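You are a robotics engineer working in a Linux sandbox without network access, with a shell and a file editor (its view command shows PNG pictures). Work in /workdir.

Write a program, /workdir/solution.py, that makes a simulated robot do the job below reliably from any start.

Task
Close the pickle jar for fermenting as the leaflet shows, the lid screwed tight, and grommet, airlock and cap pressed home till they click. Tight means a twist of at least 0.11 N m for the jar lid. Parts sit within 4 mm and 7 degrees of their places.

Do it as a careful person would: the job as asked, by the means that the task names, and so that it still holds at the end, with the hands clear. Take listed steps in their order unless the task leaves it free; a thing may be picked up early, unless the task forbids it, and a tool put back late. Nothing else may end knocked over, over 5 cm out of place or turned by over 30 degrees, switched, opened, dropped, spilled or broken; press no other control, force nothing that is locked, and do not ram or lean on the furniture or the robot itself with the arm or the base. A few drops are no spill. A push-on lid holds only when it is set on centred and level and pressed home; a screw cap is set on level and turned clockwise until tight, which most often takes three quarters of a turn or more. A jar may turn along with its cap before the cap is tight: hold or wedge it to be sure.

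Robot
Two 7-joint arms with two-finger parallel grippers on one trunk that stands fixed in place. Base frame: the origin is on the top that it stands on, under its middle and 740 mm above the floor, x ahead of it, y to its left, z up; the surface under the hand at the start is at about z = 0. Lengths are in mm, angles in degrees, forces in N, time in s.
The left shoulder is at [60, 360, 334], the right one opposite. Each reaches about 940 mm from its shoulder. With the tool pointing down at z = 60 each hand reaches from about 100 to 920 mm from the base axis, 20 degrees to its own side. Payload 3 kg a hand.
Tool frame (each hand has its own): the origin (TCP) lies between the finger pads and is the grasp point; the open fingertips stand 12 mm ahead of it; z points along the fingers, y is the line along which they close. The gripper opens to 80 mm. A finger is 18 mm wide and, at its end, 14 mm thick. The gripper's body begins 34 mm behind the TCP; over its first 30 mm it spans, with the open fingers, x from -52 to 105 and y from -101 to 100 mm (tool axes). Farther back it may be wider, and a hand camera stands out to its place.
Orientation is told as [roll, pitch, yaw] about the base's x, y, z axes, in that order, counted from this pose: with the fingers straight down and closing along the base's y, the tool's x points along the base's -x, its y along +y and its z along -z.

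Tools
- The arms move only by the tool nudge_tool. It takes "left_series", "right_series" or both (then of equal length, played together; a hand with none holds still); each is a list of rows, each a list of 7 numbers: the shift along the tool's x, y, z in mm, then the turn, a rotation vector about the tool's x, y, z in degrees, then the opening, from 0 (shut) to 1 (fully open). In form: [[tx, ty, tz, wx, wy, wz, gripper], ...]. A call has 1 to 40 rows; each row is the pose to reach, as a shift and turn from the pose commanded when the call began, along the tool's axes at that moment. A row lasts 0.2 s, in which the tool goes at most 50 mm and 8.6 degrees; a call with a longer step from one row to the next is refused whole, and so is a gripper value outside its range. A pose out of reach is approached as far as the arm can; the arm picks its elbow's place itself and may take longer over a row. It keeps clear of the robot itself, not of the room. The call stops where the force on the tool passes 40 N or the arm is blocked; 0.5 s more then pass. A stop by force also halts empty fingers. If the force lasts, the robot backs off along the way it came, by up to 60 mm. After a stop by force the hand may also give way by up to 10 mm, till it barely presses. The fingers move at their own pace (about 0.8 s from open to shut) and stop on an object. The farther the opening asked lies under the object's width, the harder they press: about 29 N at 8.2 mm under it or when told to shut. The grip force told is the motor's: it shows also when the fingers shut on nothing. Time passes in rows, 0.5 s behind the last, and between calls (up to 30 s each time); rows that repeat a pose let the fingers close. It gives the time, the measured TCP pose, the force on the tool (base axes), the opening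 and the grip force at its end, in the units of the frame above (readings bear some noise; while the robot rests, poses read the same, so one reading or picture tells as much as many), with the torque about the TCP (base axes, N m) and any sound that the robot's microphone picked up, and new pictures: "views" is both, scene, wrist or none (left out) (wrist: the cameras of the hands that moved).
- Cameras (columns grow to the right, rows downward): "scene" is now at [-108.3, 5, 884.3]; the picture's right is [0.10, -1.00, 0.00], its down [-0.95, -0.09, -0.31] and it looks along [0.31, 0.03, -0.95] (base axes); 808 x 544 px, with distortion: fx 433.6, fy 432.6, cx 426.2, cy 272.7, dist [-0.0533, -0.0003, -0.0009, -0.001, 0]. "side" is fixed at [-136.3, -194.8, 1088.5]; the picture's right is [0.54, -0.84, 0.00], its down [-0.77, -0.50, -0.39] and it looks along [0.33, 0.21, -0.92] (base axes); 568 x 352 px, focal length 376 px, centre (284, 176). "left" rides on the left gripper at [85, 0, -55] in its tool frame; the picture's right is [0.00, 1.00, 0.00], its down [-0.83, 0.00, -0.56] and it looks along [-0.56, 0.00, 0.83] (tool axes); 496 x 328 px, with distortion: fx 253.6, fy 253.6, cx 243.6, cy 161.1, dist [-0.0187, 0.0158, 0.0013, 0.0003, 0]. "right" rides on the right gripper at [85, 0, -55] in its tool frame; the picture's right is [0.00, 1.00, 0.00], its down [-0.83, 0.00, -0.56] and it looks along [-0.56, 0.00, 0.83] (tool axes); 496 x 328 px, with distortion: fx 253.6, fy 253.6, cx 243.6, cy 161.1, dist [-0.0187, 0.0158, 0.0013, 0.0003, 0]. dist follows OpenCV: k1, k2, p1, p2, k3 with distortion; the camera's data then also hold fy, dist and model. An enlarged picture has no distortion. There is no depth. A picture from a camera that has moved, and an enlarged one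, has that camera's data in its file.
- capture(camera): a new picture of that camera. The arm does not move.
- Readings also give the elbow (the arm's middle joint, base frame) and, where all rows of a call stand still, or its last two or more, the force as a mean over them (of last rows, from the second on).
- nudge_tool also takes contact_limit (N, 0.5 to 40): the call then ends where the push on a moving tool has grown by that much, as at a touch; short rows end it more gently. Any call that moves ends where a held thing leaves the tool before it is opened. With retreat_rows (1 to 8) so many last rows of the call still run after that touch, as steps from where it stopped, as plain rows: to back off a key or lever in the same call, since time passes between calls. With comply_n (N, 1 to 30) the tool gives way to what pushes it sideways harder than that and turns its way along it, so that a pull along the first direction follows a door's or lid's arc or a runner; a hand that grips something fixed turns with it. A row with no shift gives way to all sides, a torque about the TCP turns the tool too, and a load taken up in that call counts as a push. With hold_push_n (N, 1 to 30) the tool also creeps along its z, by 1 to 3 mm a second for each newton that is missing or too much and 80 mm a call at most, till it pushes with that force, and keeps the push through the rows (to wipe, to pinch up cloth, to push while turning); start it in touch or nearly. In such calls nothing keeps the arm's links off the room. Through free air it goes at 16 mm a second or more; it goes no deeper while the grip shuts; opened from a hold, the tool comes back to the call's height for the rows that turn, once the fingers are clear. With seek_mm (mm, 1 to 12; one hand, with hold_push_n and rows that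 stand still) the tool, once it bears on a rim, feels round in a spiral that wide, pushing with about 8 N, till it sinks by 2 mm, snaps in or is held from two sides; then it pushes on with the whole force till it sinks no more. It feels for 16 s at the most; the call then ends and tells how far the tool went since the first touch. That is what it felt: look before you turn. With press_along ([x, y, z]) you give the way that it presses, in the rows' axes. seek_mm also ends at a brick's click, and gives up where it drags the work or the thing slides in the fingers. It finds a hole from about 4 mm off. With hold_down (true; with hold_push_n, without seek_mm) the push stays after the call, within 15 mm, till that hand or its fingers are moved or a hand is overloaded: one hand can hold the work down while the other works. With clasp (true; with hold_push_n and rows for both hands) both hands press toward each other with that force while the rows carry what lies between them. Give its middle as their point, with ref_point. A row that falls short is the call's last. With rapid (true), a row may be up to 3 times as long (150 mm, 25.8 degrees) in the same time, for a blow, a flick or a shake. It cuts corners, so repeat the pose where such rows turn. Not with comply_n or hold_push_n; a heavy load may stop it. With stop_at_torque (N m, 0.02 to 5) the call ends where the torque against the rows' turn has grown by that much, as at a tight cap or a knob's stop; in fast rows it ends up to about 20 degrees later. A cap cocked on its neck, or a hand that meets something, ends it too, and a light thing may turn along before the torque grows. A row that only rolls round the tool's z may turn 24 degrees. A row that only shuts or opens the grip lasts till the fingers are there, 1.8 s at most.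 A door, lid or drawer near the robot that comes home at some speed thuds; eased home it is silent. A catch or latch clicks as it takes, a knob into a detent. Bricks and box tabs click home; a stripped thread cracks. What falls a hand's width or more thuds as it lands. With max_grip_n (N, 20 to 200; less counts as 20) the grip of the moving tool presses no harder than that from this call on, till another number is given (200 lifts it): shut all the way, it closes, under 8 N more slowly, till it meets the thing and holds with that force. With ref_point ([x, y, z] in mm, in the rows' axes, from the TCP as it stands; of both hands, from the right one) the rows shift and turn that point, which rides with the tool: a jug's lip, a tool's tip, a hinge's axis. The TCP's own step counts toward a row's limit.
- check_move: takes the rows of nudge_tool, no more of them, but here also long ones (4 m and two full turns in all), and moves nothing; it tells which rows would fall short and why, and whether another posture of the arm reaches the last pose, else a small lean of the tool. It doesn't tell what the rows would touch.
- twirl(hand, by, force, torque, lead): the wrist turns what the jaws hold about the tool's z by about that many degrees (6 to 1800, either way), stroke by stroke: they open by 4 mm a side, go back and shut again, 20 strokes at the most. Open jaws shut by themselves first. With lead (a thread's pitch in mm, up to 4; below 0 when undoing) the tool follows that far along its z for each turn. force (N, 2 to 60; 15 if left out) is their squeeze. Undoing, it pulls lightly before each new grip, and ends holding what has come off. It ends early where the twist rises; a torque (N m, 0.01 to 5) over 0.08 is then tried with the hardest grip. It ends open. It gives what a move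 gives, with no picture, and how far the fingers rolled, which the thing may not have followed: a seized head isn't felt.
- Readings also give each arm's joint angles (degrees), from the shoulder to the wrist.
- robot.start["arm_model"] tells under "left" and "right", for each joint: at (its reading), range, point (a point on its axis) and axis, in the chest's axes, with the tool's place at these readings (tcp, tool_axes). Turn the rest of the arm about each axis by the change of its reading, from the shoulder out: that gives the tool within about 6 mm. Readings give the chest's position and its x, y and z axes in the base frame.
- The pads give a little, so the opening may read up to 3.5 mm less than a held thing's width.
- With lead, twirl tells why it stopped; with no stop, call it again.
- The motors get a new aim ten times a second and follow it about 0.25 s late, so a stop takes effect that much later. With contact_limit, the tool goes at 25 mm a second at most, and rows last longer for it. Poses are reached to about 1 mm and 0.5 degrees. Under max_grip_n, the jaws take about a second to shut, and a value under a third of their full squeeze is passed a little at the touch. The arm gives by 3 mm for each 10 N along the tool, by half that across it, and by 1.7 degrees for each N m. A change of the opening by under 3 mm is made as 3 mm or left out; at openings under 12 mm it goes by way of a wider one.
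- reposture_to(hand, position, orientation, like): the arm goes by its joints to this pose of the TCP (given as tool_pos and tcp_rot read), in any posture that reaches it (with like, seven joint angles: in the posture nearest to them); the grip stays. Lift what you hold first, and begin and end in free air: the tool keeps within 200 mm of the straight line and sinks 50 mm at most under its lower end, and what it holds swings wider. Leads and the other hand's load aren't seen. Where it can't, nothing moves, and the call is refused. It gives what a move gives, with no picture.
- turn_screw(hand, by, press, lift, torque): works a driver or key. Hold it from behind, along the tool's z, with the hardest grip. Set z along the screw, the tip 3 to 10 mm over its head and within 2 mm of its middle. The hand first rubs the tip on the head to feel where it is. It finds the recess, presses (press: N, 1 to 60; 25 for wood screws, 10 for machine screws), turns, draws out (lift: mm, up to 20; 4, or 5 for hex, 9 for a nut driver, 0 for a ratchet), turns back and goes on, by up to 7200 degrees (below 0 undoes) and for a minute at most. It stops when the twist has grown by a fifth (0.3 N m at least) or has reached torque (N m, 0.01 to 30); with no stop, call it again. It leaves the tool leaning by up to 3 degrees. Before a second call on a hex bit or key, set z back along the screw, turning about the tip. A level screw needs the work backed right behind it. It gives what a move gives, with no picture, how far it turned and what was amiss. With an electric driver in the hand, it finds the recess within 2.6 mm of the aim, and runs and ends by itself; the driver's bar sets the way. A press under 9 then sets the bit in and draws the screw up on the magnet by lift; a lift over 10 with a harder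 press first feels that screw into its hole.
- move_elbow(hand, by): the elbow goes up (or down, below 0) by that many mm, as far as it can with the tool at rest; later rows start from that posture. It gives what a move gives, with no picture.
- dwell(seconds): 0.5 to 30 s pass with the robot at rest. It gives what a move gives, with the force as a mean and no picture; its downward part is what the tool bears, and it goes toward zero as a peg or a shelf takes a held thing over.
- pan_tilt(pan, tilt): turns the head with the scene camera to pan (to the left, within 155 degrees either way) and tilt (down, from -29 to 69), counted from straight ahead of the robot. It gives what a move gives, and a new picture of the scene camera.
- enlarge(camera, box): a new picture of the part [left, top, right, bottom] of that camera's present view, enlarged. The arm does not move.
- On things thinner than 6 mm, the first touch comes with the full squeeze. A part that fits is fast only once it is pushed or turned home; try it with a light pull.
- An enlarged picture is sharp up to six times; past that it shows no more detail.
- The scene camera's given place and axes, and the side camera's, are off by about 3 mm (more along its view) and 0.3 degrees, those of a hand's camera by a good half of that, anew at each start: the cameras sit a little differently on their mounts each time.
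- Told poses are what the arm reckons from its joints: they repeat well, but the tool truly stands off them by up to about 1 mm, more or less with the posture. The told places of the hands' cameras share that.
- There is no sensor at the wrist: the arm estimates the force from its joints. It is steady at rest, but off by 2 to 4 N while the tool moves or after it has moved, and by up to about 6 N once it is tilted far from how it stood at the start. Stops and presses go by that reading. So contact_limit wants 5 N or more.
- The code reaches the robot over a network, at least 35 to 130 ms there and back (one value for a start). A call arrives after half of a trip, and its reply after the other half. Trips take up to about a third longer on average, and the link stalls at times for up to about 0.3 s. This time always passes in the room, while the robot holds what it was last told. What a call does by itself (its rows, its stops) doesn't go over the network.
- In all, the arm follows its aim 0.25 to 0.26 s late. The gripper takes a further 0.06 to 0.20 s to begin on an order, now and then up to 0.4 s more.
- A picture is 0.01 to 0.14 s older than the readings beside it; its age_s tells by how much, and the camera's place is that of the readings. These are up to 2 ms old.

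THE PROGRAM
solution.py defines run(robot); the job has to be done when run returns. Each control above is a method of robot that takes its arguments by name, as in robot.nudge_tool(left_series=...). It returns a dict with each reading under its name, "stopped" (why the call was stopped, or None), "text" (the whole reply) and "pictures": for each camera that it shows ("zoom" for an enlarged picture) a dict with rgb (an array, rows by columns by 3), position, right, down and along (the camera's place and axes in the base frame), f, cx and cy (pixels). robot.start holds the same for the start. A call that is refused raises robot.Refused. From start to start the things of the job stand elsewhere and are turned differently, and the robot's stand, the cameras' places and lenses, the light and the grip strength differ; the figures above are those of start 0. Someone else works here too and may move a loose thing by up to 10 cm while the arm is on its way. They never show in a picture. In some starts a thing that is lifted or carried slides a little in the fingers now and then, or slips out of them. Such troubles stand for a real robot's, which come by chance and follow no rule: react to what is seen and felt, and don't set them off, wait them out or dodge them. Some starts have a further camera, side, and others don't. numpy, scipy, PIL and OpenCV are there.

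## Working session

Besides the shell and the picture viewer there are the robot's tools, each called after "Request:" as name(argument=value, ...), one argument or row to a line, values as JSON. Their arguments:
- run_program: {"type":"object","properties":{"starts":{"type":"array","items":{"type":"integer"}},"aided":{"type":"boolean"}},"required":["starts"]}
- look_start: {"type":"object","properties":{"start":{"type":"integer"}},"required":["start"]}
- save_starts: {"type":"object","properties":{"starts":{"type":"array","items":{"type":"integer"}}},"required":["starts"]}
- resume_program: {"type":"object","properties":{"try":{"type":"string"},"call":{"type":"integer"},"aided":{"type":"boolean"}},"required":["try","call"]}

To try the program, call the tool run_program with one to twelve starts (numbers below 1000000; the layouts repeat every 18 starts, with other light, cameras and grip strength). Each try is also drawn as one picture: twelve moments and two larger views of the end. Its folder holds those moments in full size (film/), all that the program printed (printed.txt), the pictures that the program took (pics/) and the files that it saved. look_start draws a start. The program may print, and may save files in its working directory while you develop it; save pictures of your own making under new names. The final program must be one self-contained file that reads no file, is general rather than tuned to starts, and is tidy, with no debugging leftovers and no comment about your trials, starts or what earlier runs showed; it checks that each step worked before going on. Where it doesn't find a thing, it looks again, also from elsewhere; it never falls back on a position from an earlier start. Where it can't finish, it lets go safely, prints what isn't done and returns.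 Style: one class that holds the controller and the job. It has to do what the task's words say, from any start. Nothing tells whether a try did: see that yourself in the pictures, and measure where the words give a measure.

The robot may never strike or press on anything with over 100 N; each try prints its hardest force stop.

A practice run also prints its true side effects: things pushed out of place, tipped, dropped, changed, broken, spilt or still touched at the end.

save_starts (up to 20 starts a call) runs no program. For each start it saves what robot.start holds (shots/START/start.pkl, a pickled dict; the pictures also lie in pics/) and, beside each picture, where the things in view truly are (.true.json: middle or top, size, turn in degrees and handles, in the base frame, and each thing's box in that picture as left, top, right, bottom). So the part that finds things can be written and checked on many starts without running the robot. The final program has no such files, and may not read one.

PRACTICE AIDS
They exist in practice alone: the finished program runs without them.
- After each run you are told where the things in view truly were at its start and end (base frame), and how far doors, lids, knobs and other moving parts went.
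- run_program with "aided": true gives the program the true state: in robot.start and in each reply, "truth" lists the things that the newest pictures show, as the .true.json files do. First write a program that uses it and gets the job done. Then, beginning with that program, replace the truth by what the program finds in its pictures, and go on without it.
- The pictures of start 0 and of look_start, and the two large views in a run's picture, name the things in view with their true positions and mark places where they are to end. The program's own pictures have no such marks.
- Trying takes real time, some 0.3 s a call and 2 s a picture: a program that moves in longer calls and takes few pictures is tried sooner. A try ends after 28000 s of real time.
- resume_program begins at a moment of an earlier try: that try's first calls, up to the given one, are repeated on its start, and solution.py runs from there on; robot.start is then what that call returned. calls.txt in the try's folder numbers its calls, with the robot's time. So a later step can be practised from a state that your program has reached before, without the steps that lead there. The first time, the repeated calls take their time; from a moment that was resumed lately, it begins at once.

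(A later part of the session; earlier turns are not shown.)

```bash
cd /workdir
grep -h "^!!" runs/019_*/log.txt | grep -v "!! mount" | sort | uniq -c | sort -rn | head -20; for s in 33 24; do echo "--- $s"; sed -n '/== insert cap/,$p' runs/019_start$s/log.txt | cut -c1-175 | sed 's/the force on the tool changed by//' | tail -n +6 | head -42; done
```

```text
      8 !! survey Trouble('not found: cap')
      8 !! set_down Trouble('there is no free spot for the cap')
      8 !! recover Trouble('not found: cap')
      3 !! survey Trouble('not found: bell')
      3 !! recover Trouble('not found: bell')
      3 !! inspect Trouble('the cap has not clicked home')
      2 !! insert Trouble('the cap does not go in')
      1 !! set_down Trouble('the lid does not sit in the left hand as it should')
      1 !! set_down Trouble('the left hand was stopped on its way: stopped in row 11 (left hand): the arm was blocked (upper arm on something outside); the commanded pose is now the measured one')
      1 !! pick_up Trouble('the right hand was stopped on its way: stopped in row 12 (right hand): the arm was blocked (forearm on something outside); the commanded pose is now the measured one')
      1 !! inspect Trouble('the bell does not sit in its place')
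      1 !! insert Trouble('the right hand was stopped on its way: stopped in row 3 (right hand): the held thing left the tool; the commanded pose is now the measured one')
      1 !! insert Trouble('the right hand was stopped on its way: stopped in row 1 (right hand): the held thing left the tool; the commanded pose is now the measured one')
      1 !! insert Trouble('the left hand was stopped on its way: stopped in row 4 (left hand): the held thing left the tool; the commanded pose is now the measured one')
      1 !! insert Trouble('the cap stops 12 mm above its place')
--- 33
 466.5 nudge l [146.5, -13.1, 333.2] [0.1, -0.2, -120.1] F [0.1, -1.0, 0.2] Mz 0.15 w 37.3 19.3  
   FIT089 cap [146.1, -13.9, 318.6] moved [0.0, 0.1, 0.0] lean 0.1 q 0.57 err [0.1, -0.9, -0.9] tilt 0
   FIT090 lid [146.6, -13.6, 157.0] moved [-0.1, 0.0, 0.0] lean 0.0 q 0.60 err [0.6, 0.4, 0.0] tilt 0
 468.9 nudge l [146.8, -13.4, 308.2] [0.1, -0.2, -120.1] F [-0.4, 0.0, 1.5] Mz 0.09 w 37.3 19.3 {'contact_limit': 8} 
   FIT091 airlock [146.4, -14.1, 181.5] moved [0.1, -0.0, 0.0] lean 0.0 q 0.58 err [0.4, -0.1, 0.5] tilt 0
 470.7 nudge l [146.7, -13.5, 292.3] [0.1, -0.2, -120.1] F [-0.7, -1.4, 1.0] Mz 0.26 w 37.3 20.0 {'contact_limit': 8} 
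   FIT092 airlock [146.3, -14.3, 181.5] moved [-0.0, -0.3, 0.0] lean 0.0 q 0.56 err [0.3, -0.3, 0.5] tilt 0
   FIT093 cap [146.3, -14.2, 277.8] moved [0.0, 0.1, 0.1] lean 0.3 q 0.58 err [-0.7, -1.3, -0.7] tilt 0
 472.2 nudge l [146.6, -13.4, 280.8] [-0.1, -0.7, -120.1] F [0.2, -1.2, 1.1] Mz 0.23 w 37.3 20.0 {'contact_limit': 8} 
 474.7 nudge l [146.8, -13.8, 268.4] [-0.1, -0.7, -120.1] F [0.5, 0.1, 1.6] Mz 0.2 w 37.3 19.8 {'contact_limit': 6.0} [":  as much as was asked
 475.9 nudge l [146.7, -13.7, 268.2] [0.0, -0.7, -120.1] F [-0.7, 0.2, 4.8] Mz 0.19 w 37.3 19.5  
 477.1 nudge l [146.9, -13.7, 268.1] [0.1, -0.8, -120.1] F [-2.1, -1.5, 12.5] Mz 0.19 w 37.3 19.6  
 478.3 nudge l [146.5, -14.1, 267.3] [0.1, -0.8, -120.1] F [-0.1, 2.6, 14.7] Mz 0.23 w 37.3 19.8  ['heard: snap']
 479.2 nudge l [146.5, -13.8, 267.2] [0.1, -0.8, -120.1] F [-0.4, 0.0, 8.0] Mz 0.21 w 37.3 19.6  ['heard: pop']
 480.7 nudge l [146.5, -13.7, 267.1] [0.1, -0.9, -120.1] F [-0.9, 0.1, 0.7] Mz 0.24 w 47.4 0.1 {'max_grip_n': 200} ['heard: snap']
 482.5 nudge l [146.7, -13.9, 314.8] [-0.4, -0.7, -120.1] F [-0.9, -0.6, -0.4] Mz 0.11 w 47.4 0.0  
== inspect left cap
   FIT094 cap [145.1, -14.9, 251.8] moved [-1.2, -0.6, -0.7] lean 0.0 q 0.63 err [-1.9, -0.9, -1.7] tilt 0
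 483.4 nudge l [146.4, -12.8, 332.8] [-0.1, -0.2, -120.1] F [-0.6, -1.7, 0.7] Mz 0.14 w 47.4 0.1  
 484.4 nudge l [147.1, -13.2, 400.2] [0.3, -0.4, -120.1] F [1.0, -2.0, -0.8] Mz -0.04 w 47.4 0.0  
--- 24
 659.2 nudge r [194.8, 43.3, 335.0] [-0.2, 0.8, 120.0] F [1.0, -3.2, -0.4] Mz 0.12 w 37.3 18.8  
   FIT117 cap [194.0, 44.8, 318.3] moved [-0.2, 0.4, -1.3] lean 0.7 q 0.56 err [-1.1, 1.9, -0.2] tilt 1
   FIT118 lid [194.3, 43.4, 157.0] moved [0.8, -0.9, 0.0] lean 0.0 q 0.53 err [0.3, -1.6, 0.0] tilt 0
 661.6 nudge r [195.3, 42.4, 310.0] [0.0, 0.4, 120.0] F [1.8, -2.1, -2.0] Mz 0.17 w 37.3 18.2 {'contact_limit': 8} 
   FIT119 airlock [193.6, 44.7, 181.5] moved [-0.7, 0.9, 0.0] lean 0.0 q 0.53 err [-0.4, -0.3, 0.5] tilt 0
 663.5 nudge r [194.3, 42.9, 294.0] [0.0, 0.4, 120.0] F [0.3, -2.6, -1.4] Mz 0.18 w 37.3 18.6 {'contact_limit': 8} 
   FIT120 airlock [193.7, 44.5, 181.5] moved [0.0, -0.2, 0.0] lean 0.0 q 0.49 err [-0.3, -0.5, 0.5] tilt 0
   FIT121 cap [193.9, 43.6, 278.0] moved [0.5, -0.9, 0.8] lean 2.3 q 0.57 err [-0.2, -0.2, -0.5] tilt 0
 665.1 nudge r [194.6, 42.6, 282.4] [0.0, -2.0, 120.0] F [-0.4, -1.9, -0.8] Mz 0.13 w 37.3 19.2 {'contact_limit': 8} 
 666.0 nudge r [194.5, 44.1, 282.6] [0.0, -1.9, 120.0] F [-0.6, -1.5, -1.9] Mz -0.02 w 37.3 19.3 {'contact_limit': 8} 
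 666.8 nudge r [194.5, 42.6, 282.4] [0.0, -2.0, 120.0] F [1.5, -1.7, -0.1] Mz 0.0 w 37.3 19.3 {'contact_limit': 8} 
 667.6 nudge r [194.5, 42.7, 282.3] [0.0, -1.9, 120.0] F [1.5, -1.7, -0.1] Mz 0.0 w 37.3 18.7 {'contact_limit': 8} 
 670.1 nudge r [194.6, 44.2, 269.9] [0.0, -1.9, 120.0] F [0.0, -2.9, 0.5] Mz 0.13 w 37.3 18.9 {'contact_limit': 6.0} [":  as much as was asked;
 671.4 nudge r [194.6, 43.7, 269.8] [0.0, -2.0, 120.0] F [0.2, -3.0, 2.7] Mz 0.04 w 37.3 19.1  
 672.6 nudge r [194.7, 44.5, 269.6] [-0.1, -2.1, 120.1] F [-0.1, -3.1, 10.1] Mz 0.1 w 37.3 18.7  
 673.8 nudge r [194.4, 44.4, 268.6] [-0.2, -2.2, 120.0] F [0.2, -2.6, 14.0] Mz 0.18 w 37.3 19.6  
 675.1 nudge r [194.7, 44.3, 268.3] [-0.2, -2.3, 120.1] F [-1.2, -2.7, 17.8] Mz 0.18 w 37.3 19.0  
 676.3 nudge r [194.1, 44.2, 267.3] [-0.2, -2.3, 120.1] F [-1.4, -5.0, 20.9] Mz 0.13 w 37.3 18.9  ['heard: snap, pop']
 677.5 nudge r [194.1, 44.3, 267.3] [-0.2, -2.3, 120.1] F [-2.7, -6.9, 25.6] Mz 0.12 w 37.3 19.4  ['heard: snap']
 678.7 nudge r [194.0, 44.1, 267.3] [-0.2, -2.3, 120.1] F [-1.4, -2.5, 12.5] Mz 0.13 w 37.3 19.1  
 680.2 nudge r [194.0, 44.0, 267.2] [-0.1, -2.3, 120.1] F [-0.8, -3.0, -1.1] Mz 0.08 w 47.2 0.1 {'max_grip_n': 200} 
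 682.0 nudge r [194.4, 43.1, 311.4] [-0.3, -1.8, 120.1] F [0.0, -1.3, -3.9] Mz -0.15 w 47.2 0.0  
 682.8 nudge r [193.9, 45.4, 317.1] [-0.1, -2.3, 120.1] F [0.9, -3.7, -2.4] Mz -0.36 w 47.2 0.1  
== inspect right cap
   FIT122 cap [193.0, 45.6, 251.7] moved [-0.7, 1.1, -0.8] lean 0.0 q 0.63 err [-1.0, 0.6, -1.8] tilt 0
 683.9 nudge r [194.4, 43.0, 334.1] [-0.1, 1.2, 119.6] F [-0.2, -0.7, -3.8] Mz -0.2 w 47.2 0.0  
 685.0 nudge r [194.8, 43.6, 400.2] [0.0, 1.2, 120.1] F [1.9, -4.4, -1.3] Mz -0.12 w 47.2 0.0  
```

```bash
cd /workdir && for s in 30 31 32 19 20 28; do echo "--- $s"; sed -n '/== insert cap/,$p' runs/019_start$s/log.txt | sed 's/the force on the tool changed by//' | awk '/contact_limit.: 6.0/{p=1} p' | cut -c1-140 | sed -E "s/ nudge//; s/Mz [-0-9.]+//; s/\{.*\}//" | grep -v -E "search|repos|plan" | head -$([ $s = 30 ] && echo 30 || echo 13); done
```

```text
--- 30
 539.9 l [176.1, 13.5, 276.9] [0.2, 0.3, -119.8] F [-0.5, 0.8, 1.7]  w 37.2 17.5  [":  as much as was aske
 541.1 l [176.3, 13.5, 275.4] [0.2, 0.2, -119.8] F [0.4, -0.7, 2.4]  w 37.2 17.6  
 542.3 l [176.6, 14.1, 272.5] [0.2, 0.2, -119.8] F [0.9, -2.6, 2.7]  w 37.2 17.6  
 543.5 l [176.9, 13.6, 270.4] [0.2, 0.2, -119.8] F [-0.2, -3.8, 0.4]  w 37.2 17.4  
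 544.6 l [176.4, 13.3, 268.7] [0.2, 0.3, -119.7] F [1.2, -1.8, 5.0]  w 37.2 17.5  ['heard: pop']
 545.8 l [176.3, 12.7, 268.6] [0.3, 0.2, -119.8] F [-0.3, 0.2, 9.6]  w 37.2 17.2  ['heard: snap']
 547.0 l [176.5, 12.4, 268.4] [0.4, 0.1, -119.8] F [-0.7, 0.9, 13.9]  w 37.2 17.2  
 548.1 l [176.4, 12.6, 267.3] [0.3, 0.0, -119.8] F [-2.6, -1.3, 16.2]  w 37.2 17.6  ['heard: snap, pop']
 549.3 l [176.7, 12.5, 267.2] [0.2, -0.1, -119.8] F [-4.5, -0.4, 22.5]  w 37.2 17.9  
 550.5 l [176.9, 11.9, 265.9] [0.6, -0.2, -119.8] F [-3.5, 0.1, 25.0]  w 37.4 17.6  
 551.5 l [176.7, 11.9, 265.6] [0.9, -0.2, -119.8] F [-1.7, 0.2, 26.4]  w 37.4 18.0  
 552.5 l [176.6, 11.9, 261.0] [0.4, 0.0, -119.7] F [-0.8, 0.6, 20.5]  w 37.4 18.7  
 553.6 l [176.7, 11.8, 261.0] [0.3, -0.1, -119.8] F [-3.7, 0.1, 26.3]  w 37.4 17.9  
 554.6 l [176.8, 11.8, 261.0] [0.3, -0.1, -119.8] F [-4.5, 0.9, 28.9]  w 37.4 18.4  
 555.8 l [176.5, 12.2, 261.0] [0.4, -0.1, -119.8] F [0.2, -2.5, 11.3]  w 37.4 18.0  
 557.2 l [176.6, 12.2, 260.9] [0.3, -0.1, -119.8] F [0.6, 0.6, 0.7]  w 47.3 0.1  
 559.0 l [176.8, 13.7, 306.3] [0.0, 0.3, -119.8] F [0.7, -0.2, -1.7]  w 47.3 0.0  
 559.8 l [177.3, 11.0, 311.5] [0.3, -0.1, -119.8] F [1.2, 0.3, -1.5]  w 47.3 0.1  
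== tamp cap
 562.4 l [176.7, 13.4, 334.5] [0.0, 1.0, -119.8] F [0.1, -2.3, -0.7]  w 47.3 0.2  
 563.3 l [176.3, 14.1, 400.3] [0.0, 1.0, -119.8] F [1.1, -0.3, -1.3]  w 47.3 0.0  
 565.8 l [175.2, 11.2, 399.9] [0.0, 0.3, -119.8] F [0.7, -0.7, -0.6]  w 0.0 28.3  
 567.0 l [175.5, 11.2, 327.5] [0.0, -0.4, -120.3] F [1.3, -0.8, 1.0]  w 0.0 28.5  
   FIT108 cap [175.1, 10.3, 251.3] moved [-0.3, -1.2, -1.2] lean 0.0 q 0.62 err [-0.9, -0.7, -2.2] tilt 0
 570.0 l [175.1, 10.9, 282.4] [0.0, 0.1, -119.9] F [0.7, -0.9, 1.4]  w 0.0 28.5  
 570.8 l [174.9, 10.0, 282.7] [0.0, 0.1, -119.9] F [0.7, -0.5, 0.6]  w 0.0 28.5  
 572.6 l [175.2, 9.9, 278.4] [0.0, 0.1, -119.9] F [1.6, -0.3, 2.0]  w 0.0 28.7  [":  as much as was asked; t
 573.7 l [175.2, 10.0, 278.3] [0.1, 0.0, -119.9] F [0.8, 0.0, 5.4]  w 0.0 28.8  
 574.9 l [175.3, 9.9, 278.2] [0.2, -0.1, -119.9] F [0.4, 0.9, 12.2]  w 0.0 29.0  
 576.1 l [175.3, 9.7, 278.2] [0.2, -0.1, -119.9] F [-0.2, 2.7, 17.3]  w 0.0 28.5  
--- 31
 585.0 r [191.1, 18.2, 268.9] [0.1, -2.6, 135.0] F [-0.8, 0.1, 1.3]  w 36.7 19.1  [":  as much as was ask
 586.2 r [191.3, 18.3, 268.7] [0.0, -2.5, 135.0] F [-1.2, -0.3, 5.0]  w 36.7 18.9  
 587.3 r [191.0, 18.8, 268.1] [0.0, -2.5, 135.0] F [-2.9, -1.9, 10.2]  w 36.7 20.0  
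 588.5 r [190.8, 18.9, 267.9] [-0.2, -2.7, 135.0] F [-1.9, -1.9, 17.1]  w 36.7 18.9  
 589.6 r [190.8, 19.1, 267.7] [-0.2, -2.6, 135.0] F [-1.9, -3.1, 20.7]  w 36.7 18.8  
 590.8 r [191.1, 19.2, 267.6] [-0.3, -2.6, 135.0] F [-2.0, -4.8, 25.1]  w 36.7 19.0  
 591.8 r [191.5, 19.6, 266.3] [0.0, -2.6, 135.0] F [-4.8, -4.0, 27.0]  w 37.1 19.2  ['heard: snap, pop']
 592.5 r [191.3, 19.7, 266.3] [-0.1, -2.6, 135.0] F [-3.7, -5.3, 26.9]  w 37.1 19.1  
 593.3 r [191.2, 19.7, 266.2] [-0.1, -2.5, 135.0] F [-3.8, -5.5, 30.1]  w 37.1 18.9  
 594.4 r [190.8, 19.6, 266.4] [-0.2, -2.5, 135.0] F [-0.5, -0.4, 14.1]  w 36.7 19.0  
 596.3 r [190.5, 19.4, 267.6] [-0.2, -2.5, 135.0] F [-0.9, 0.3, -0.3]  w 46.9 0.0  
 598.0 r [191.3, 18.5, 309.3] [0.3, -2.4, 135.0] F [-0.7, 0.4, -0.2]  w 46.9 0.2  
 598.8 r [191.2, 19.3, 316.0] [-0.2, -2.5, 135.0] F [-1.4, 0.4, -1.1]  w 46.9 0.1  
--- 32
 773.1 r [160.9, 36.4, 268.7] [-0.1, -2.6, 120.0] F [-0.1, -0.7, 1.1]  w 36.7 19.5  ['hardest press of b
 774.3 r [161.0, 36.5, 268.6] [-0.1, -2.6, 120.0] F [-0.4, -1.4, 4.7]  w 36.7 19.3  ['hardest press of base, trunk or arm so f
 775.5 r [161.1, 36.6, 268.1] [-0.1, -2.7, 120.0] F [-2.0, -1.7, 12.1]  w 36.7 19.3  ['hardest press of base, trunk or arm so fa
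 776.6 r [160.9, 36.7, 268.0] [-0.2, -2.8, 120.0] F [0.2, -2.3, 16.7]  w 36.7 19.1  ['hardest press of base, trunk or arm so f
 777.8 r [161.0, 37.0, 267.7] [-0.3, -2.9, 120.0] F [0.3, -3.5, 20.4]  w 36.7 19.5  ['hardest press of base, trunk or arm so far
 779.0 r [161.0, 37.2, 267.4] [-0.4, -3.0, 120.0] F [-1.3, -6.1, 24.7]  w 36.7 19.3  ['hardest press of base, trunk or arm so 
 780.0 r [161.0, 37.3, 266.1] [-0.1, -2.9, 120.0] F [-3.5, -5.6, 25.0]  w 36.7 19.1  ['heard: snap', 'hardest press of base, tr
 781.1 r [161.1, 37.6, 265.4] [-0.4, -2.9, 120.0] F [0.4, -1.5, 11.4]  w 37.1 20.1  ['heard: pop', 'hardest press of base, trun
 782.6 r [161.1, 37.4, 265.2] [-0.4, -2.9, 119.9] F [-0.3, -0.5, -0.9]  w 46.9 0.0  ['hardest press of base,
 784.4 r [160.9, 35.9, 311.5] [0.2, -2.5, 119.9] F [-0.5, 0.2, -0.6]  w 46.9 0.1  ['hardest press of base, trunk or arm so far
 785.2 r [161.2, 37.8, 315.7] [0.1, -3.0, 120.4] F [-0.8, -0.2, -1.3]  w 46.9 0.1  ['hardest press of base, trunk or arm so fa
== tamp cap
 787.4 r [160.1, 36.9, 331.9] [0.0, -3.5, 119.9] F [-0.2, -0.1, -0.9]  w 46.9 0.1  ['hardest press of base, trunk or arm so far
--- 19
 655.8 l [165.1, 52.3, 268.6] [0.0, -1.7, -120.2] F [-1.1, 2.3, 2.1]  w 36.8 19.4  [":  as much as was a
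 657.0 l [165.2, 52.3, 268.3] [0.0, -1.6, -120.2] F [-1.2, 2.8, 5.5]  w 36.8 18.7  
 658.1 l [165.4, 51.8, 268.1] [0.1, -1.6, -120.2] F [-0.4, 5.2, 11.5]  w 36.8 18.8  
 659.3 l [165.1, 51.8, 267.7] [0.2, -1.7, -120.2] F [0.9, 5.5, 16.8]  w 36.8 18.5  
 660.4 l [165.1, 51.8, 266.8] [0.2, -1.8, -120.2] F [-0.4, 4.1, 17.8]  w 36.8 18.9  ['heard: snap']
 661.4 l [165.3, 51.9, 266.8] [0.1, -1.8, -120.2] F [-1.9, 1.3, 11.6]  w 36.8 18.9  
 662.7 l [165.2, 52.0, 266.8] [0.2, -1.8, -120.2] F [0.3, -1.2, 1.7]  w 46.8 0.1  
 664.5 l [164.8, 51.8, 312.7] [0.0, -1.4, -120.1] F [1.1, 1.0, -2.7]  w 46.8 0.0  
 665.2 l [165.6, 52.1, 316.4] [0.2, -1.8, -120.1] F [-0.8, 2.2, -1.0]  w 46.8 0.1  
== inspect left cap
   FIT123 cap [165.2, 51.6, 252.9] moved [0.2, -0.6, 0.4] lean 0.0 q 0.59 err [0.2, -0.4, -0.6] tilt 0
 666.2 l [164.0, 52.2, 332.1] [-0.2, -0.9, -120.1] F [1.2, -0.3, -2.8]  w 46.8 0.2  
 667.1 l [165.3, 52.8, 400.3] [0.0, -0.5, -120.1] F [-0.3, 1.5, -2.3]  w 46.8 0.0  
--- 20
 616.1 l [172.8, 59.5, 269.1] [0.1, 0.0, -105.1] F [0.6, -3.9, 5.0]  w 37.0 18.9  
 617.3 l [172.9, 59.2, 268.8] [0.2, 0.0, -105.1] F [0.2, -1.5, 12.4]  w 37.0 18.5  
 618.4 l [173.5, 58.4, 268.6] [0.2, -0.1, -105.1] F [0.1, -0.7, 16.7]  w 37.0 19.3  
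 619.6 l [173.2, 58.6, 267.5] [0.2, -0.2, -105.1] F [-1.0, -1.7, 19.1]  w 37.0 18.8  ['heard: snap']
 620.6 l [172.9, 58.9, 267.5] [0.2, -0.1, -105.1] F [0.6, -5.3, 8.2]  w 37.0 18.5  
 622.0 l [172.9, 58.9, 267.4] [0.2, -0.1, -105.1] F [0.8, -3.1, -1.0]  w 47.1 0.1  
 623.7 l [173.6, 59.3, 313.4] [0.0, 0.3, -105.1] F [2.6, -1.5, -2.2]  w 47.1 0.2  
 624.5 l [173.6, 58.5, 317.9] [0.2, -0.1, -105.1] F [1.0, -0.7, 0.1]  w 47.1 0.1  
== inspect left cap
   FIT114 cap [172.7, 57.8, 252.6] moved [-0.4, -0.4, 0.1] lean 0.0 q 0.57 err [-0.3, -0.2, -0.9] tilt 0
 625.5 l [172.7, 58.9, 331.8] [0.0, -2.8, -105.1] F [1.3, -1.7, -0.6]  w 47.1 0.1  
 626.6 l [172.6, 57.3, 399.7] [0.0, -2.8, -104.6] F [0.1, -0.4, -1.3]  w 47.1 0.1  
--- 28
 580.2 l [146.7, -5.6, 269.1] [0.3, -0.5, -119.9] F [0.3, 0.4, 1.1]  w 37.6 18.2  [":  as much as was as
 581.4 l [146.7, -5.9, 269.0] [0.3, -0.5, -119.9] F [0.3, 0.8, 5.3]  w 37.6 18.8  
 582.6 l [146.6, -5.9, 268.8] [0.4, -0.6, -119.9] F [0.6, 0.8, 11.8]  w 37.6 18.9  
 583.8 l [146.5, -6.5, 268.2] [0.5, -0.7, -119.9] F [0.4, 2.0, 15.7]  w 37.6 18.9  
 585.0 l [146.5, -6.7, 267.8] [0.5, -0.8, -119.9] F [0.2, 3.9, 19.7]  w 37.6 19.6  
 586.2 l [146.6, -6.7, 263.1] [0.4, -0.7, -119.9] F [-1.2, 2.4, 16.5]  w 37.6 19.6  
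 587.4 l [146.3, -6.7, 262.9] [0.6, -0.8, -119.9] F [0.9, 1.9, 21.2]  w 37.6 18.8  
 588.5 l [146.4, -6.4, 261.9] [0.4, -0.8, -119.9] F [-0.3, 4.3, 24.5]  w 37.6 18.9  ['heard: snap, pop']
 589.5 l [146.6, -6.6, 261.0] [0.7, -0.8, -119.9] F [-1.5, 6.5, 28.5]  w 38.0 19.9  ['heard: snap']
 590.7 l [146.6, -6.3, 261.0] [0.7, -0.7, -119.9] F [0.8, 1.4, 11.5]  w 37.6 19.4  
 592.2 l [146.5, -6.1, 260.9] [0.8, -0.7, -119.9] F [1.7, 1.0, 1.8]  w 47.9 0.1  
 594.0 l [146.6, -6.1, 307.1] [0.4, -0.4, -119.8] F [-0.2, 0.5, -1.1]  w 47.9 0.1  
 594.8 l [146.7, -6.9, 311.2] [0.4, -0.8, -119.9] F [0.1, 0.2, -2.1]  w 47.9 0.1  
```

```bash
cd /workdir && ls runs/019_start31 | grep -v pkl; for s in 30 31 32; do echo "--- $s"; sed -n '/== tamp cap/,/== recover/p' runs/019_start$s/log.txt | cut -c1-140 | sed -E "s/ nudge//; s/Mz [-0-9.]+//; s/\{.*\}//; s/'hardest.*//" | grep -v -E "search|repos|plan" | tail -n +6 | head -16; done; echo; grep -h heard runs/01[89]_*/log.txt | sed -E "s/ nudge//; s/Mz [-0-9.]+//; s/\{.*\}//; s/'hardest.*//" | cut -c1-120 | grep -v -E "\['heard: snap'(, )?\]?$" | head -20; grep -h -o "hardest press[^']*" runs/019_*/log.txt | sort | uniq -c
```

```text
calls.txt
film
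film.png
log.txt
pics
printed.txt
solution.py
--- 30
   FIT108 cap [175.1, 10.3, 251.3] moved [-0.3, -1.2, -1.2] lean 0.0 q 0.62 err [-0.9, -0.7, -2.2] tilt 0
 570.0 l [175.1, 10.9, 282.4] [0.0, 0.1, -119.9] F [0.7, -0.9, 1.4]  w 0.0 28.5  
 570.8 l [174.9, 10.0, 282.7] [0.0, 0.1, -119.9] F [0.7, -0.5, 0.6]  w 0.0 28.5  
 572.6 l [175.2, 9.9, 278.4] [0.0, 0.1, -119.9] F [1.6, -0.3, 2.0]  w 0.0 28.7  [": the force on the tool ch
 573.7 l [175.2, 10.0, 278.3] [0.1, 0.0, -119.9] F [0.8, 0.0, 5.4]  w 0.0 28.8  
 574.9 l [175.3, 9.9, 278.2] [0.2, -0.1, -119.9] F [0.4, 0.9, 12.2]  w 0.0 29.0  
 576.1 l [175.3, 9.7, 278.2] [0.2, -0.1, -119.9] F [-0.2, 2.7, 17.3]  w 0.0 28.5  
 577.2 l [175.4, 9.5, 278.1] [0.3, -0.2, -119.9] F [-1.8, 2.6, 24.3]  w 0.0 28.5  
 578.4 l [175.6, 8.8, 278.3] [0.3, -0.2, -119.8] F [-2.2, 3.7, 28.4]  w 0.0 28.8  
 579.6 l [175.7, 8.4, 278.3] [0.4, -0.2, -119.8] F [-2.7, 5.2, 35.2]  w 0.0 29.0  
 581.4 l [174.5, 13.0, 312.6] [-0.1, 0.1, -120.4] F [0.4, -0.3, -1.2]  w 0.0 28.6  
 582.3 l [175.5, 11.7, 327.1] [-0.1, 0.1, -119.9] F [1.8, 1.4, -2.9]  w 0.0 28.8  
== inspect left cap
   FIT109 cap [175.1, 10.2, 251.8] moved [-0.3, -1.3, -0.7] lean 0.0 q 0.61 err [-0.9, -0.8, -1.7] tilt 0
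!! inspect Trouble('the cap has not clicked home')
!! mount Trouble('the cap has not clicked home')
--- 31
   FIT113 cap [190.2, 19.3, 254.0] moved [-0.0, 0.3, 1.5] lean 0.0 q 0.63 err [0.2, 0.3, -0.5] tilt 0
 608.8 r [190.4, 19.2, 285.7] [0.0, -0.1, 120.1] F [-1.3, 1.9, 0.6]  w 0.0 30.3  
 609.5 r [190.4, 18.9, 284.8] [0.2, 0.4, 119.6] F [-0.5, 0.9, 1.1]  w 0.0 29.7  
 610.3 r [190.3, 18.9, 285.0] [-0.5, 0.0, 120.1] F [-0.4, -0.1, 0.4]  w 0.0 30.5  
 611.0 r [189.3, 19.8, 284.6] [0.1, -0.1, 120.1] F [-0.7, 0.8, -0.4]  w 0.0 30.9  
 612.6 r [190.4, 19.7, 279.8] [0.0, -0.1, 120.1] F [-0.6, 0.7, 0.4]  w 0.0 29.8  [": the force on the tool 
 613.8 r [190.6, 20.1, 279.7] [0.0, -0.1, 120.1] F [-0.7, 0.1, 5.2]  w 0.0 30.4  
 615.0 r [190.7, 20.3, 279.7] [-0.2, -0.2, 120.1] F [-1.0, -0.4, 11.1]  w 0.0 30.6  
 616.1 r [190.9, 20.5, 279.6] [-0.2, -0.3, 120.1] F [-2.2, -1.7, 15.8]  w 0.0 30.4  
 617.3 r [190.5, 21.1, 279.3] [-0.3, -0.2, 120.1] F [-1.8, -2.1, 19.9]  w 0.0 30.4  
 618.4 r [190.9, 20.8, 277.9] [-0.3, -0.3, 120.1] F [-2.2, -2.5, 26.0]  w 0.0 29.9  
 619.6 r [190.8, 21.0, 277.9] [-0.4, -0.3, 120.1] F [-2.3, -2.9, 29.9]  w 0.0 30.4  
 620.7 r [191.1, 21.3, 277.9] [-0.4, -0.3, 120.1] F [-2.4, -3.5, 34.2]  w 0.0 29.4  
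 621.5 r [191.2, 21.2, 278.2] [-0.4, -0.4, 120.1] F [-2.4, -4.1, 36.2]  w 0.0 30.4  
 623.2 r [189.4, 17.7, 310.9] [0.5, 0.5, 119.6] F [-0.6, 0.4, -0.9]  w 0.0 30.4  
 624.2 r [190.9, 18.9, 327.2] [0.4, 0.0, 120.1] F [-0.7, -1.0, -0.5]  w 0.0 30.1  
--- 32
   FIT134 cap [160.3, 37.6, 251.8] moved [-0.3, 1.3, -0.7] lean 0.0 q 0.61 err [-0.7, 0.6, -1.7] tilt 0
 795.2 r [160.1, 37.3, 282.6] [-0.2, -0.1, 120.2] F [0.0, -1.1, 1.1]  w 0.0 38.2  [
 797.0 r [160.0, 37.5, 278.3] [-0.2, -0.1, 120.2] F [-1.1, 0.1, 0.5]  w 0.0 38.5  [
 798.2 r [160.0, 37.7, 278.2] [-0.3, -0.1, 120.2] F [-1.2, -0.8, 4.5]  w 0.0 38.5  [
 799.3 r [160.1, 38.4, 278.3] [-0.3, -0.1, 120.2] F [-0.1, -2.7, 11.4]  w 0.0 38.0  [
 800.5 r [159.7, 38.4, 278.2] [-0.4, -0.2, 120.2] F [0.2, -3.7, 16.2]  w 0.0 38.2  [
 801.7 r [160.0, 38.4, 278.2] [-0.5, -0.2, 120.2] F [0.3, -5.8, 22.5]  w 0.0 38.2  [
 802.9 r [160.2, 38.4, 278.1] [-0.6, -0.3, 120.2] F [-0.3, -6.6, 27.2]  w 0.0 38.5  [
 804.0 r [160.5, 39.1, 278.1] [-0.6, -0.3, 120.2] F [-1.3, -8.3, 33.5]  w 0.0 39.1  [
 805.0 r [160.6, 39.6, 278.1] [-0.6, -0.2, 120.2] F [-1.7, -8.0, 35.7]  w 0.0 38.7  [
 806.8 r [159.7, 34.6, 311.6] [0.4, 0.2, 119.8] F [-0.7, 0.5, -0.3]  w 0.0 38.0  [
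 807.8 r [161.0, 35.9, 328.1] [0.3, 0.2, 119.8] F [0.3, -0.9, -0.4]  w 0.0 38.6  [
== inspect right cap
   FIT135 cap [160.4, 37.5, 251.9] moved [-0.2, 1.2, -0.6] lean 0.0 q 0.63 err [-0.6, 0.5, -1.6] tilt 0
!! inspect Trouble('the cap has not clicked home')
!! mount Trouble('the cap has not clicked home')

 676.3 r [194.1, 44.2, 267.3] [-0.2, -2.3, 120.1] F [-1.4, -5.0, 20.9]  w 37.3 18.9  ['heard: snap, pop']
 588.5 l [146.4, -6.4, 261.9] [0.4, -0.8, -119.9] F [-0.3, 4.3, 24.5]  w 37.6 18.9  ['heard: snap, pop']
 457.1 l [117.8, -175.1, 187.9] [-0.1, 0.3, -109.8] F [1.2, -0.2, -0.7]  w 21.6 0.2  ['heard: thud', ': the held thing l
 544.6 l [176.4, 13.3, 268.7] [0.2, 0.3, -119.7] F [1.2, -1.8, 5.0]  w 37.2 17.5  ['heard: pop']
 548.1 l [176.4, 12.6, 267.3] [0.3, 0.0, -119.8] F [-2.6, -1.3, 16.2]  w 37.2 17.6  ['heard: snap, pop']
 591.8 r [191.5, 19.6, 266.3] [0.0, -2.6, 135.0] F [-4.8, -4.0, 27.0]  w 37.1 19.2  ['heard: snap, pop']
 781.1 r [161.1, 37.6, 265.4] [-0.4, -2.9, 120.0] F [0.4, -1.5, 11.4]  w 37.1 20.1  ['heard: pop', 
 479.2 l [146.5, -13.8, 267.2] [0.1, -0.8, -120.1] F [-0.4, 0.0, 8.0]  w 37.3 19.6  ['heard: pop']
    258 hardest press of base, trunk or arm so far: 122 N
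```

View /workdir/runs/019_start31/film.png

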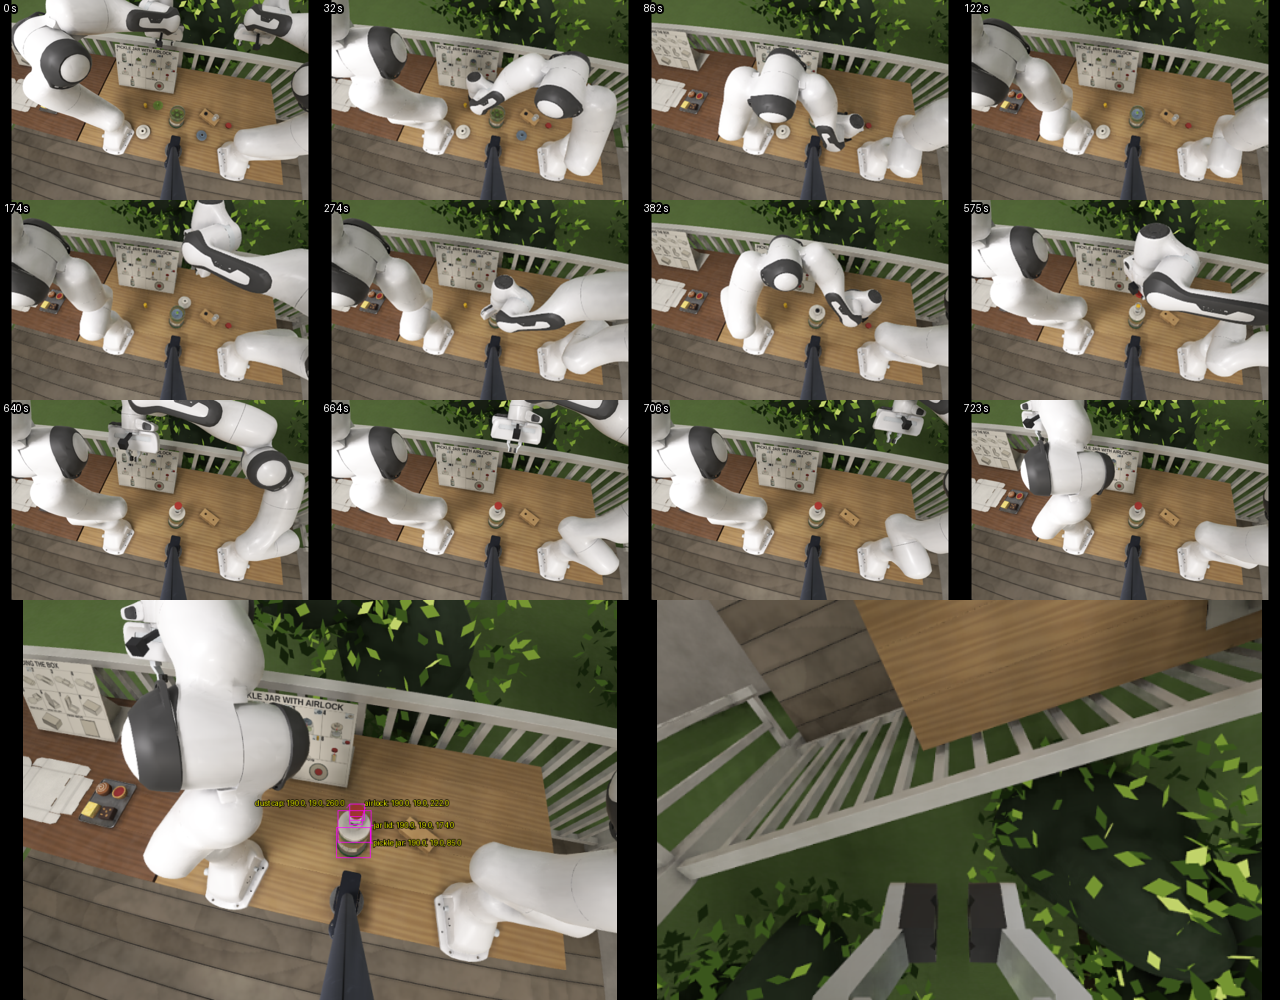

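```bash
cd /workdir && grep -l "something outside" runs/019_*/log.txt; for f in $(grep -l "something outside" runs/019_*/log.txt); do grep -n -B7 -A1 "nudge.*something outside" $f | grep -v FIT | cut -c1-260 | sed -E "s/ nudge//; s/Mz [-0-9.]+//; s/'hardest.*N'//"; done; ls runs/019_start32/film runs/019_start32/pics | head -24
```

```text
runs/019_start31/log.txt
runs/019_start32/log.txt
356-== pick_up cap
357- 513.6 l [339.6, -20.0, 85.8] [-0.1, -16.4, -180.0] F [-0.3, -0.8, -1.2]  w 47.3 0.0  
358- 516.0 l [340.0, -19.7, 399.9] [0.1, -16.1, 180.0] F [-0.9, -0.9, 0.4]  w 47.3 0.1  
359- 520.0 repos l [383.4, 477.8, 763.5] [0.0, -0.1, 20.2] F [-2.4, -1.2, -0.4]  w 47.3 0.1  
360- 524.2 repos r [340.1, -19.7, 399.9] [0.3, 0.2, 120.1] F [-0.3, 1.2, 0.9]  w 30.9 0.1  
361-   plan ('right', 'park', 20.0, 'room', 31, [-6.3, -33.2, 47.4, 129.5, 24.6, 75.7, -90.5])
362- 525.4 r [340.3, -19.7, 400.0] [0.3, 0.1, 120.0] F [-0.4, 1.1, 0.8]  w 58.1 0.0 {'max_grip_n': 200} 
363: 528.7 r [342.2, -17.0, 104.4] [-0.2, -0.4, 119.8] F [-1.0, 0.4, 0.9]  w 58.1 0.1  ['the right forearm leant on something, up to 27 N', ': the arm was blocked (forearm on something outside); the commanded pose is now the measured one']
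364-!! pick_up Trouble('the right hand was stopped on its way: stopped in row 12 (right hand): the arm was blocked (forearm on something outside); the commanded pose is now the measured one')
217-   REFUSED reposture_to it found no way there; nothing moved
218-   plan None
219-   REFUSED reposture_to it found no way there; nothing moved
220- 312.6 repos l [398.4, -145.0, 400.1] [0.4, 51.7, -104.7] F [-1.4, 1.6, -0.8]  w 40.1 46.6  
221-   plan ('left', 'park', 110.0, 'room', 33, [77.8, 40.8, -17.3, 55.2, -26.6, 122.4, -51.4])
222- 315.6 l [397.4, -145.1, 104.3] [-0.2, 51.4, -105.1] F [-1.2, 0.6, 0.7]  w 40.1 46.7  
224: 319.9 l [394.8, -151.5, 61.1] [-0.3, 71.6, -105.5] F [-2.8, 0.6, -1.5]  w 40.1 46.6 {'contact_limit': 8} ['the left upper arm leant on something, up to 124 N', , ': the arm was blocked (uppe
225-!! set_down Trouble('the left hand was stopped on its way: stopped in row 11 (left hand): the arm was blocked (upper arm on something outside); the commanded pose is now the measured one')
runs/019_start32/film:
00_0s.png
01_42s.png
02_94s.png
03_180s.png
04_280s.png
05_413s.png
06_603s.png
07_749s.png
08_841s.png
09_889s.png
10_929s.png
11_954s.png

runs/019_start32/pics:
000_left.json
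000_left.png
000_right.json
000_right.png
000_scene.json
000_scene.png
000_side.json
000_side.png
008_right.json
```

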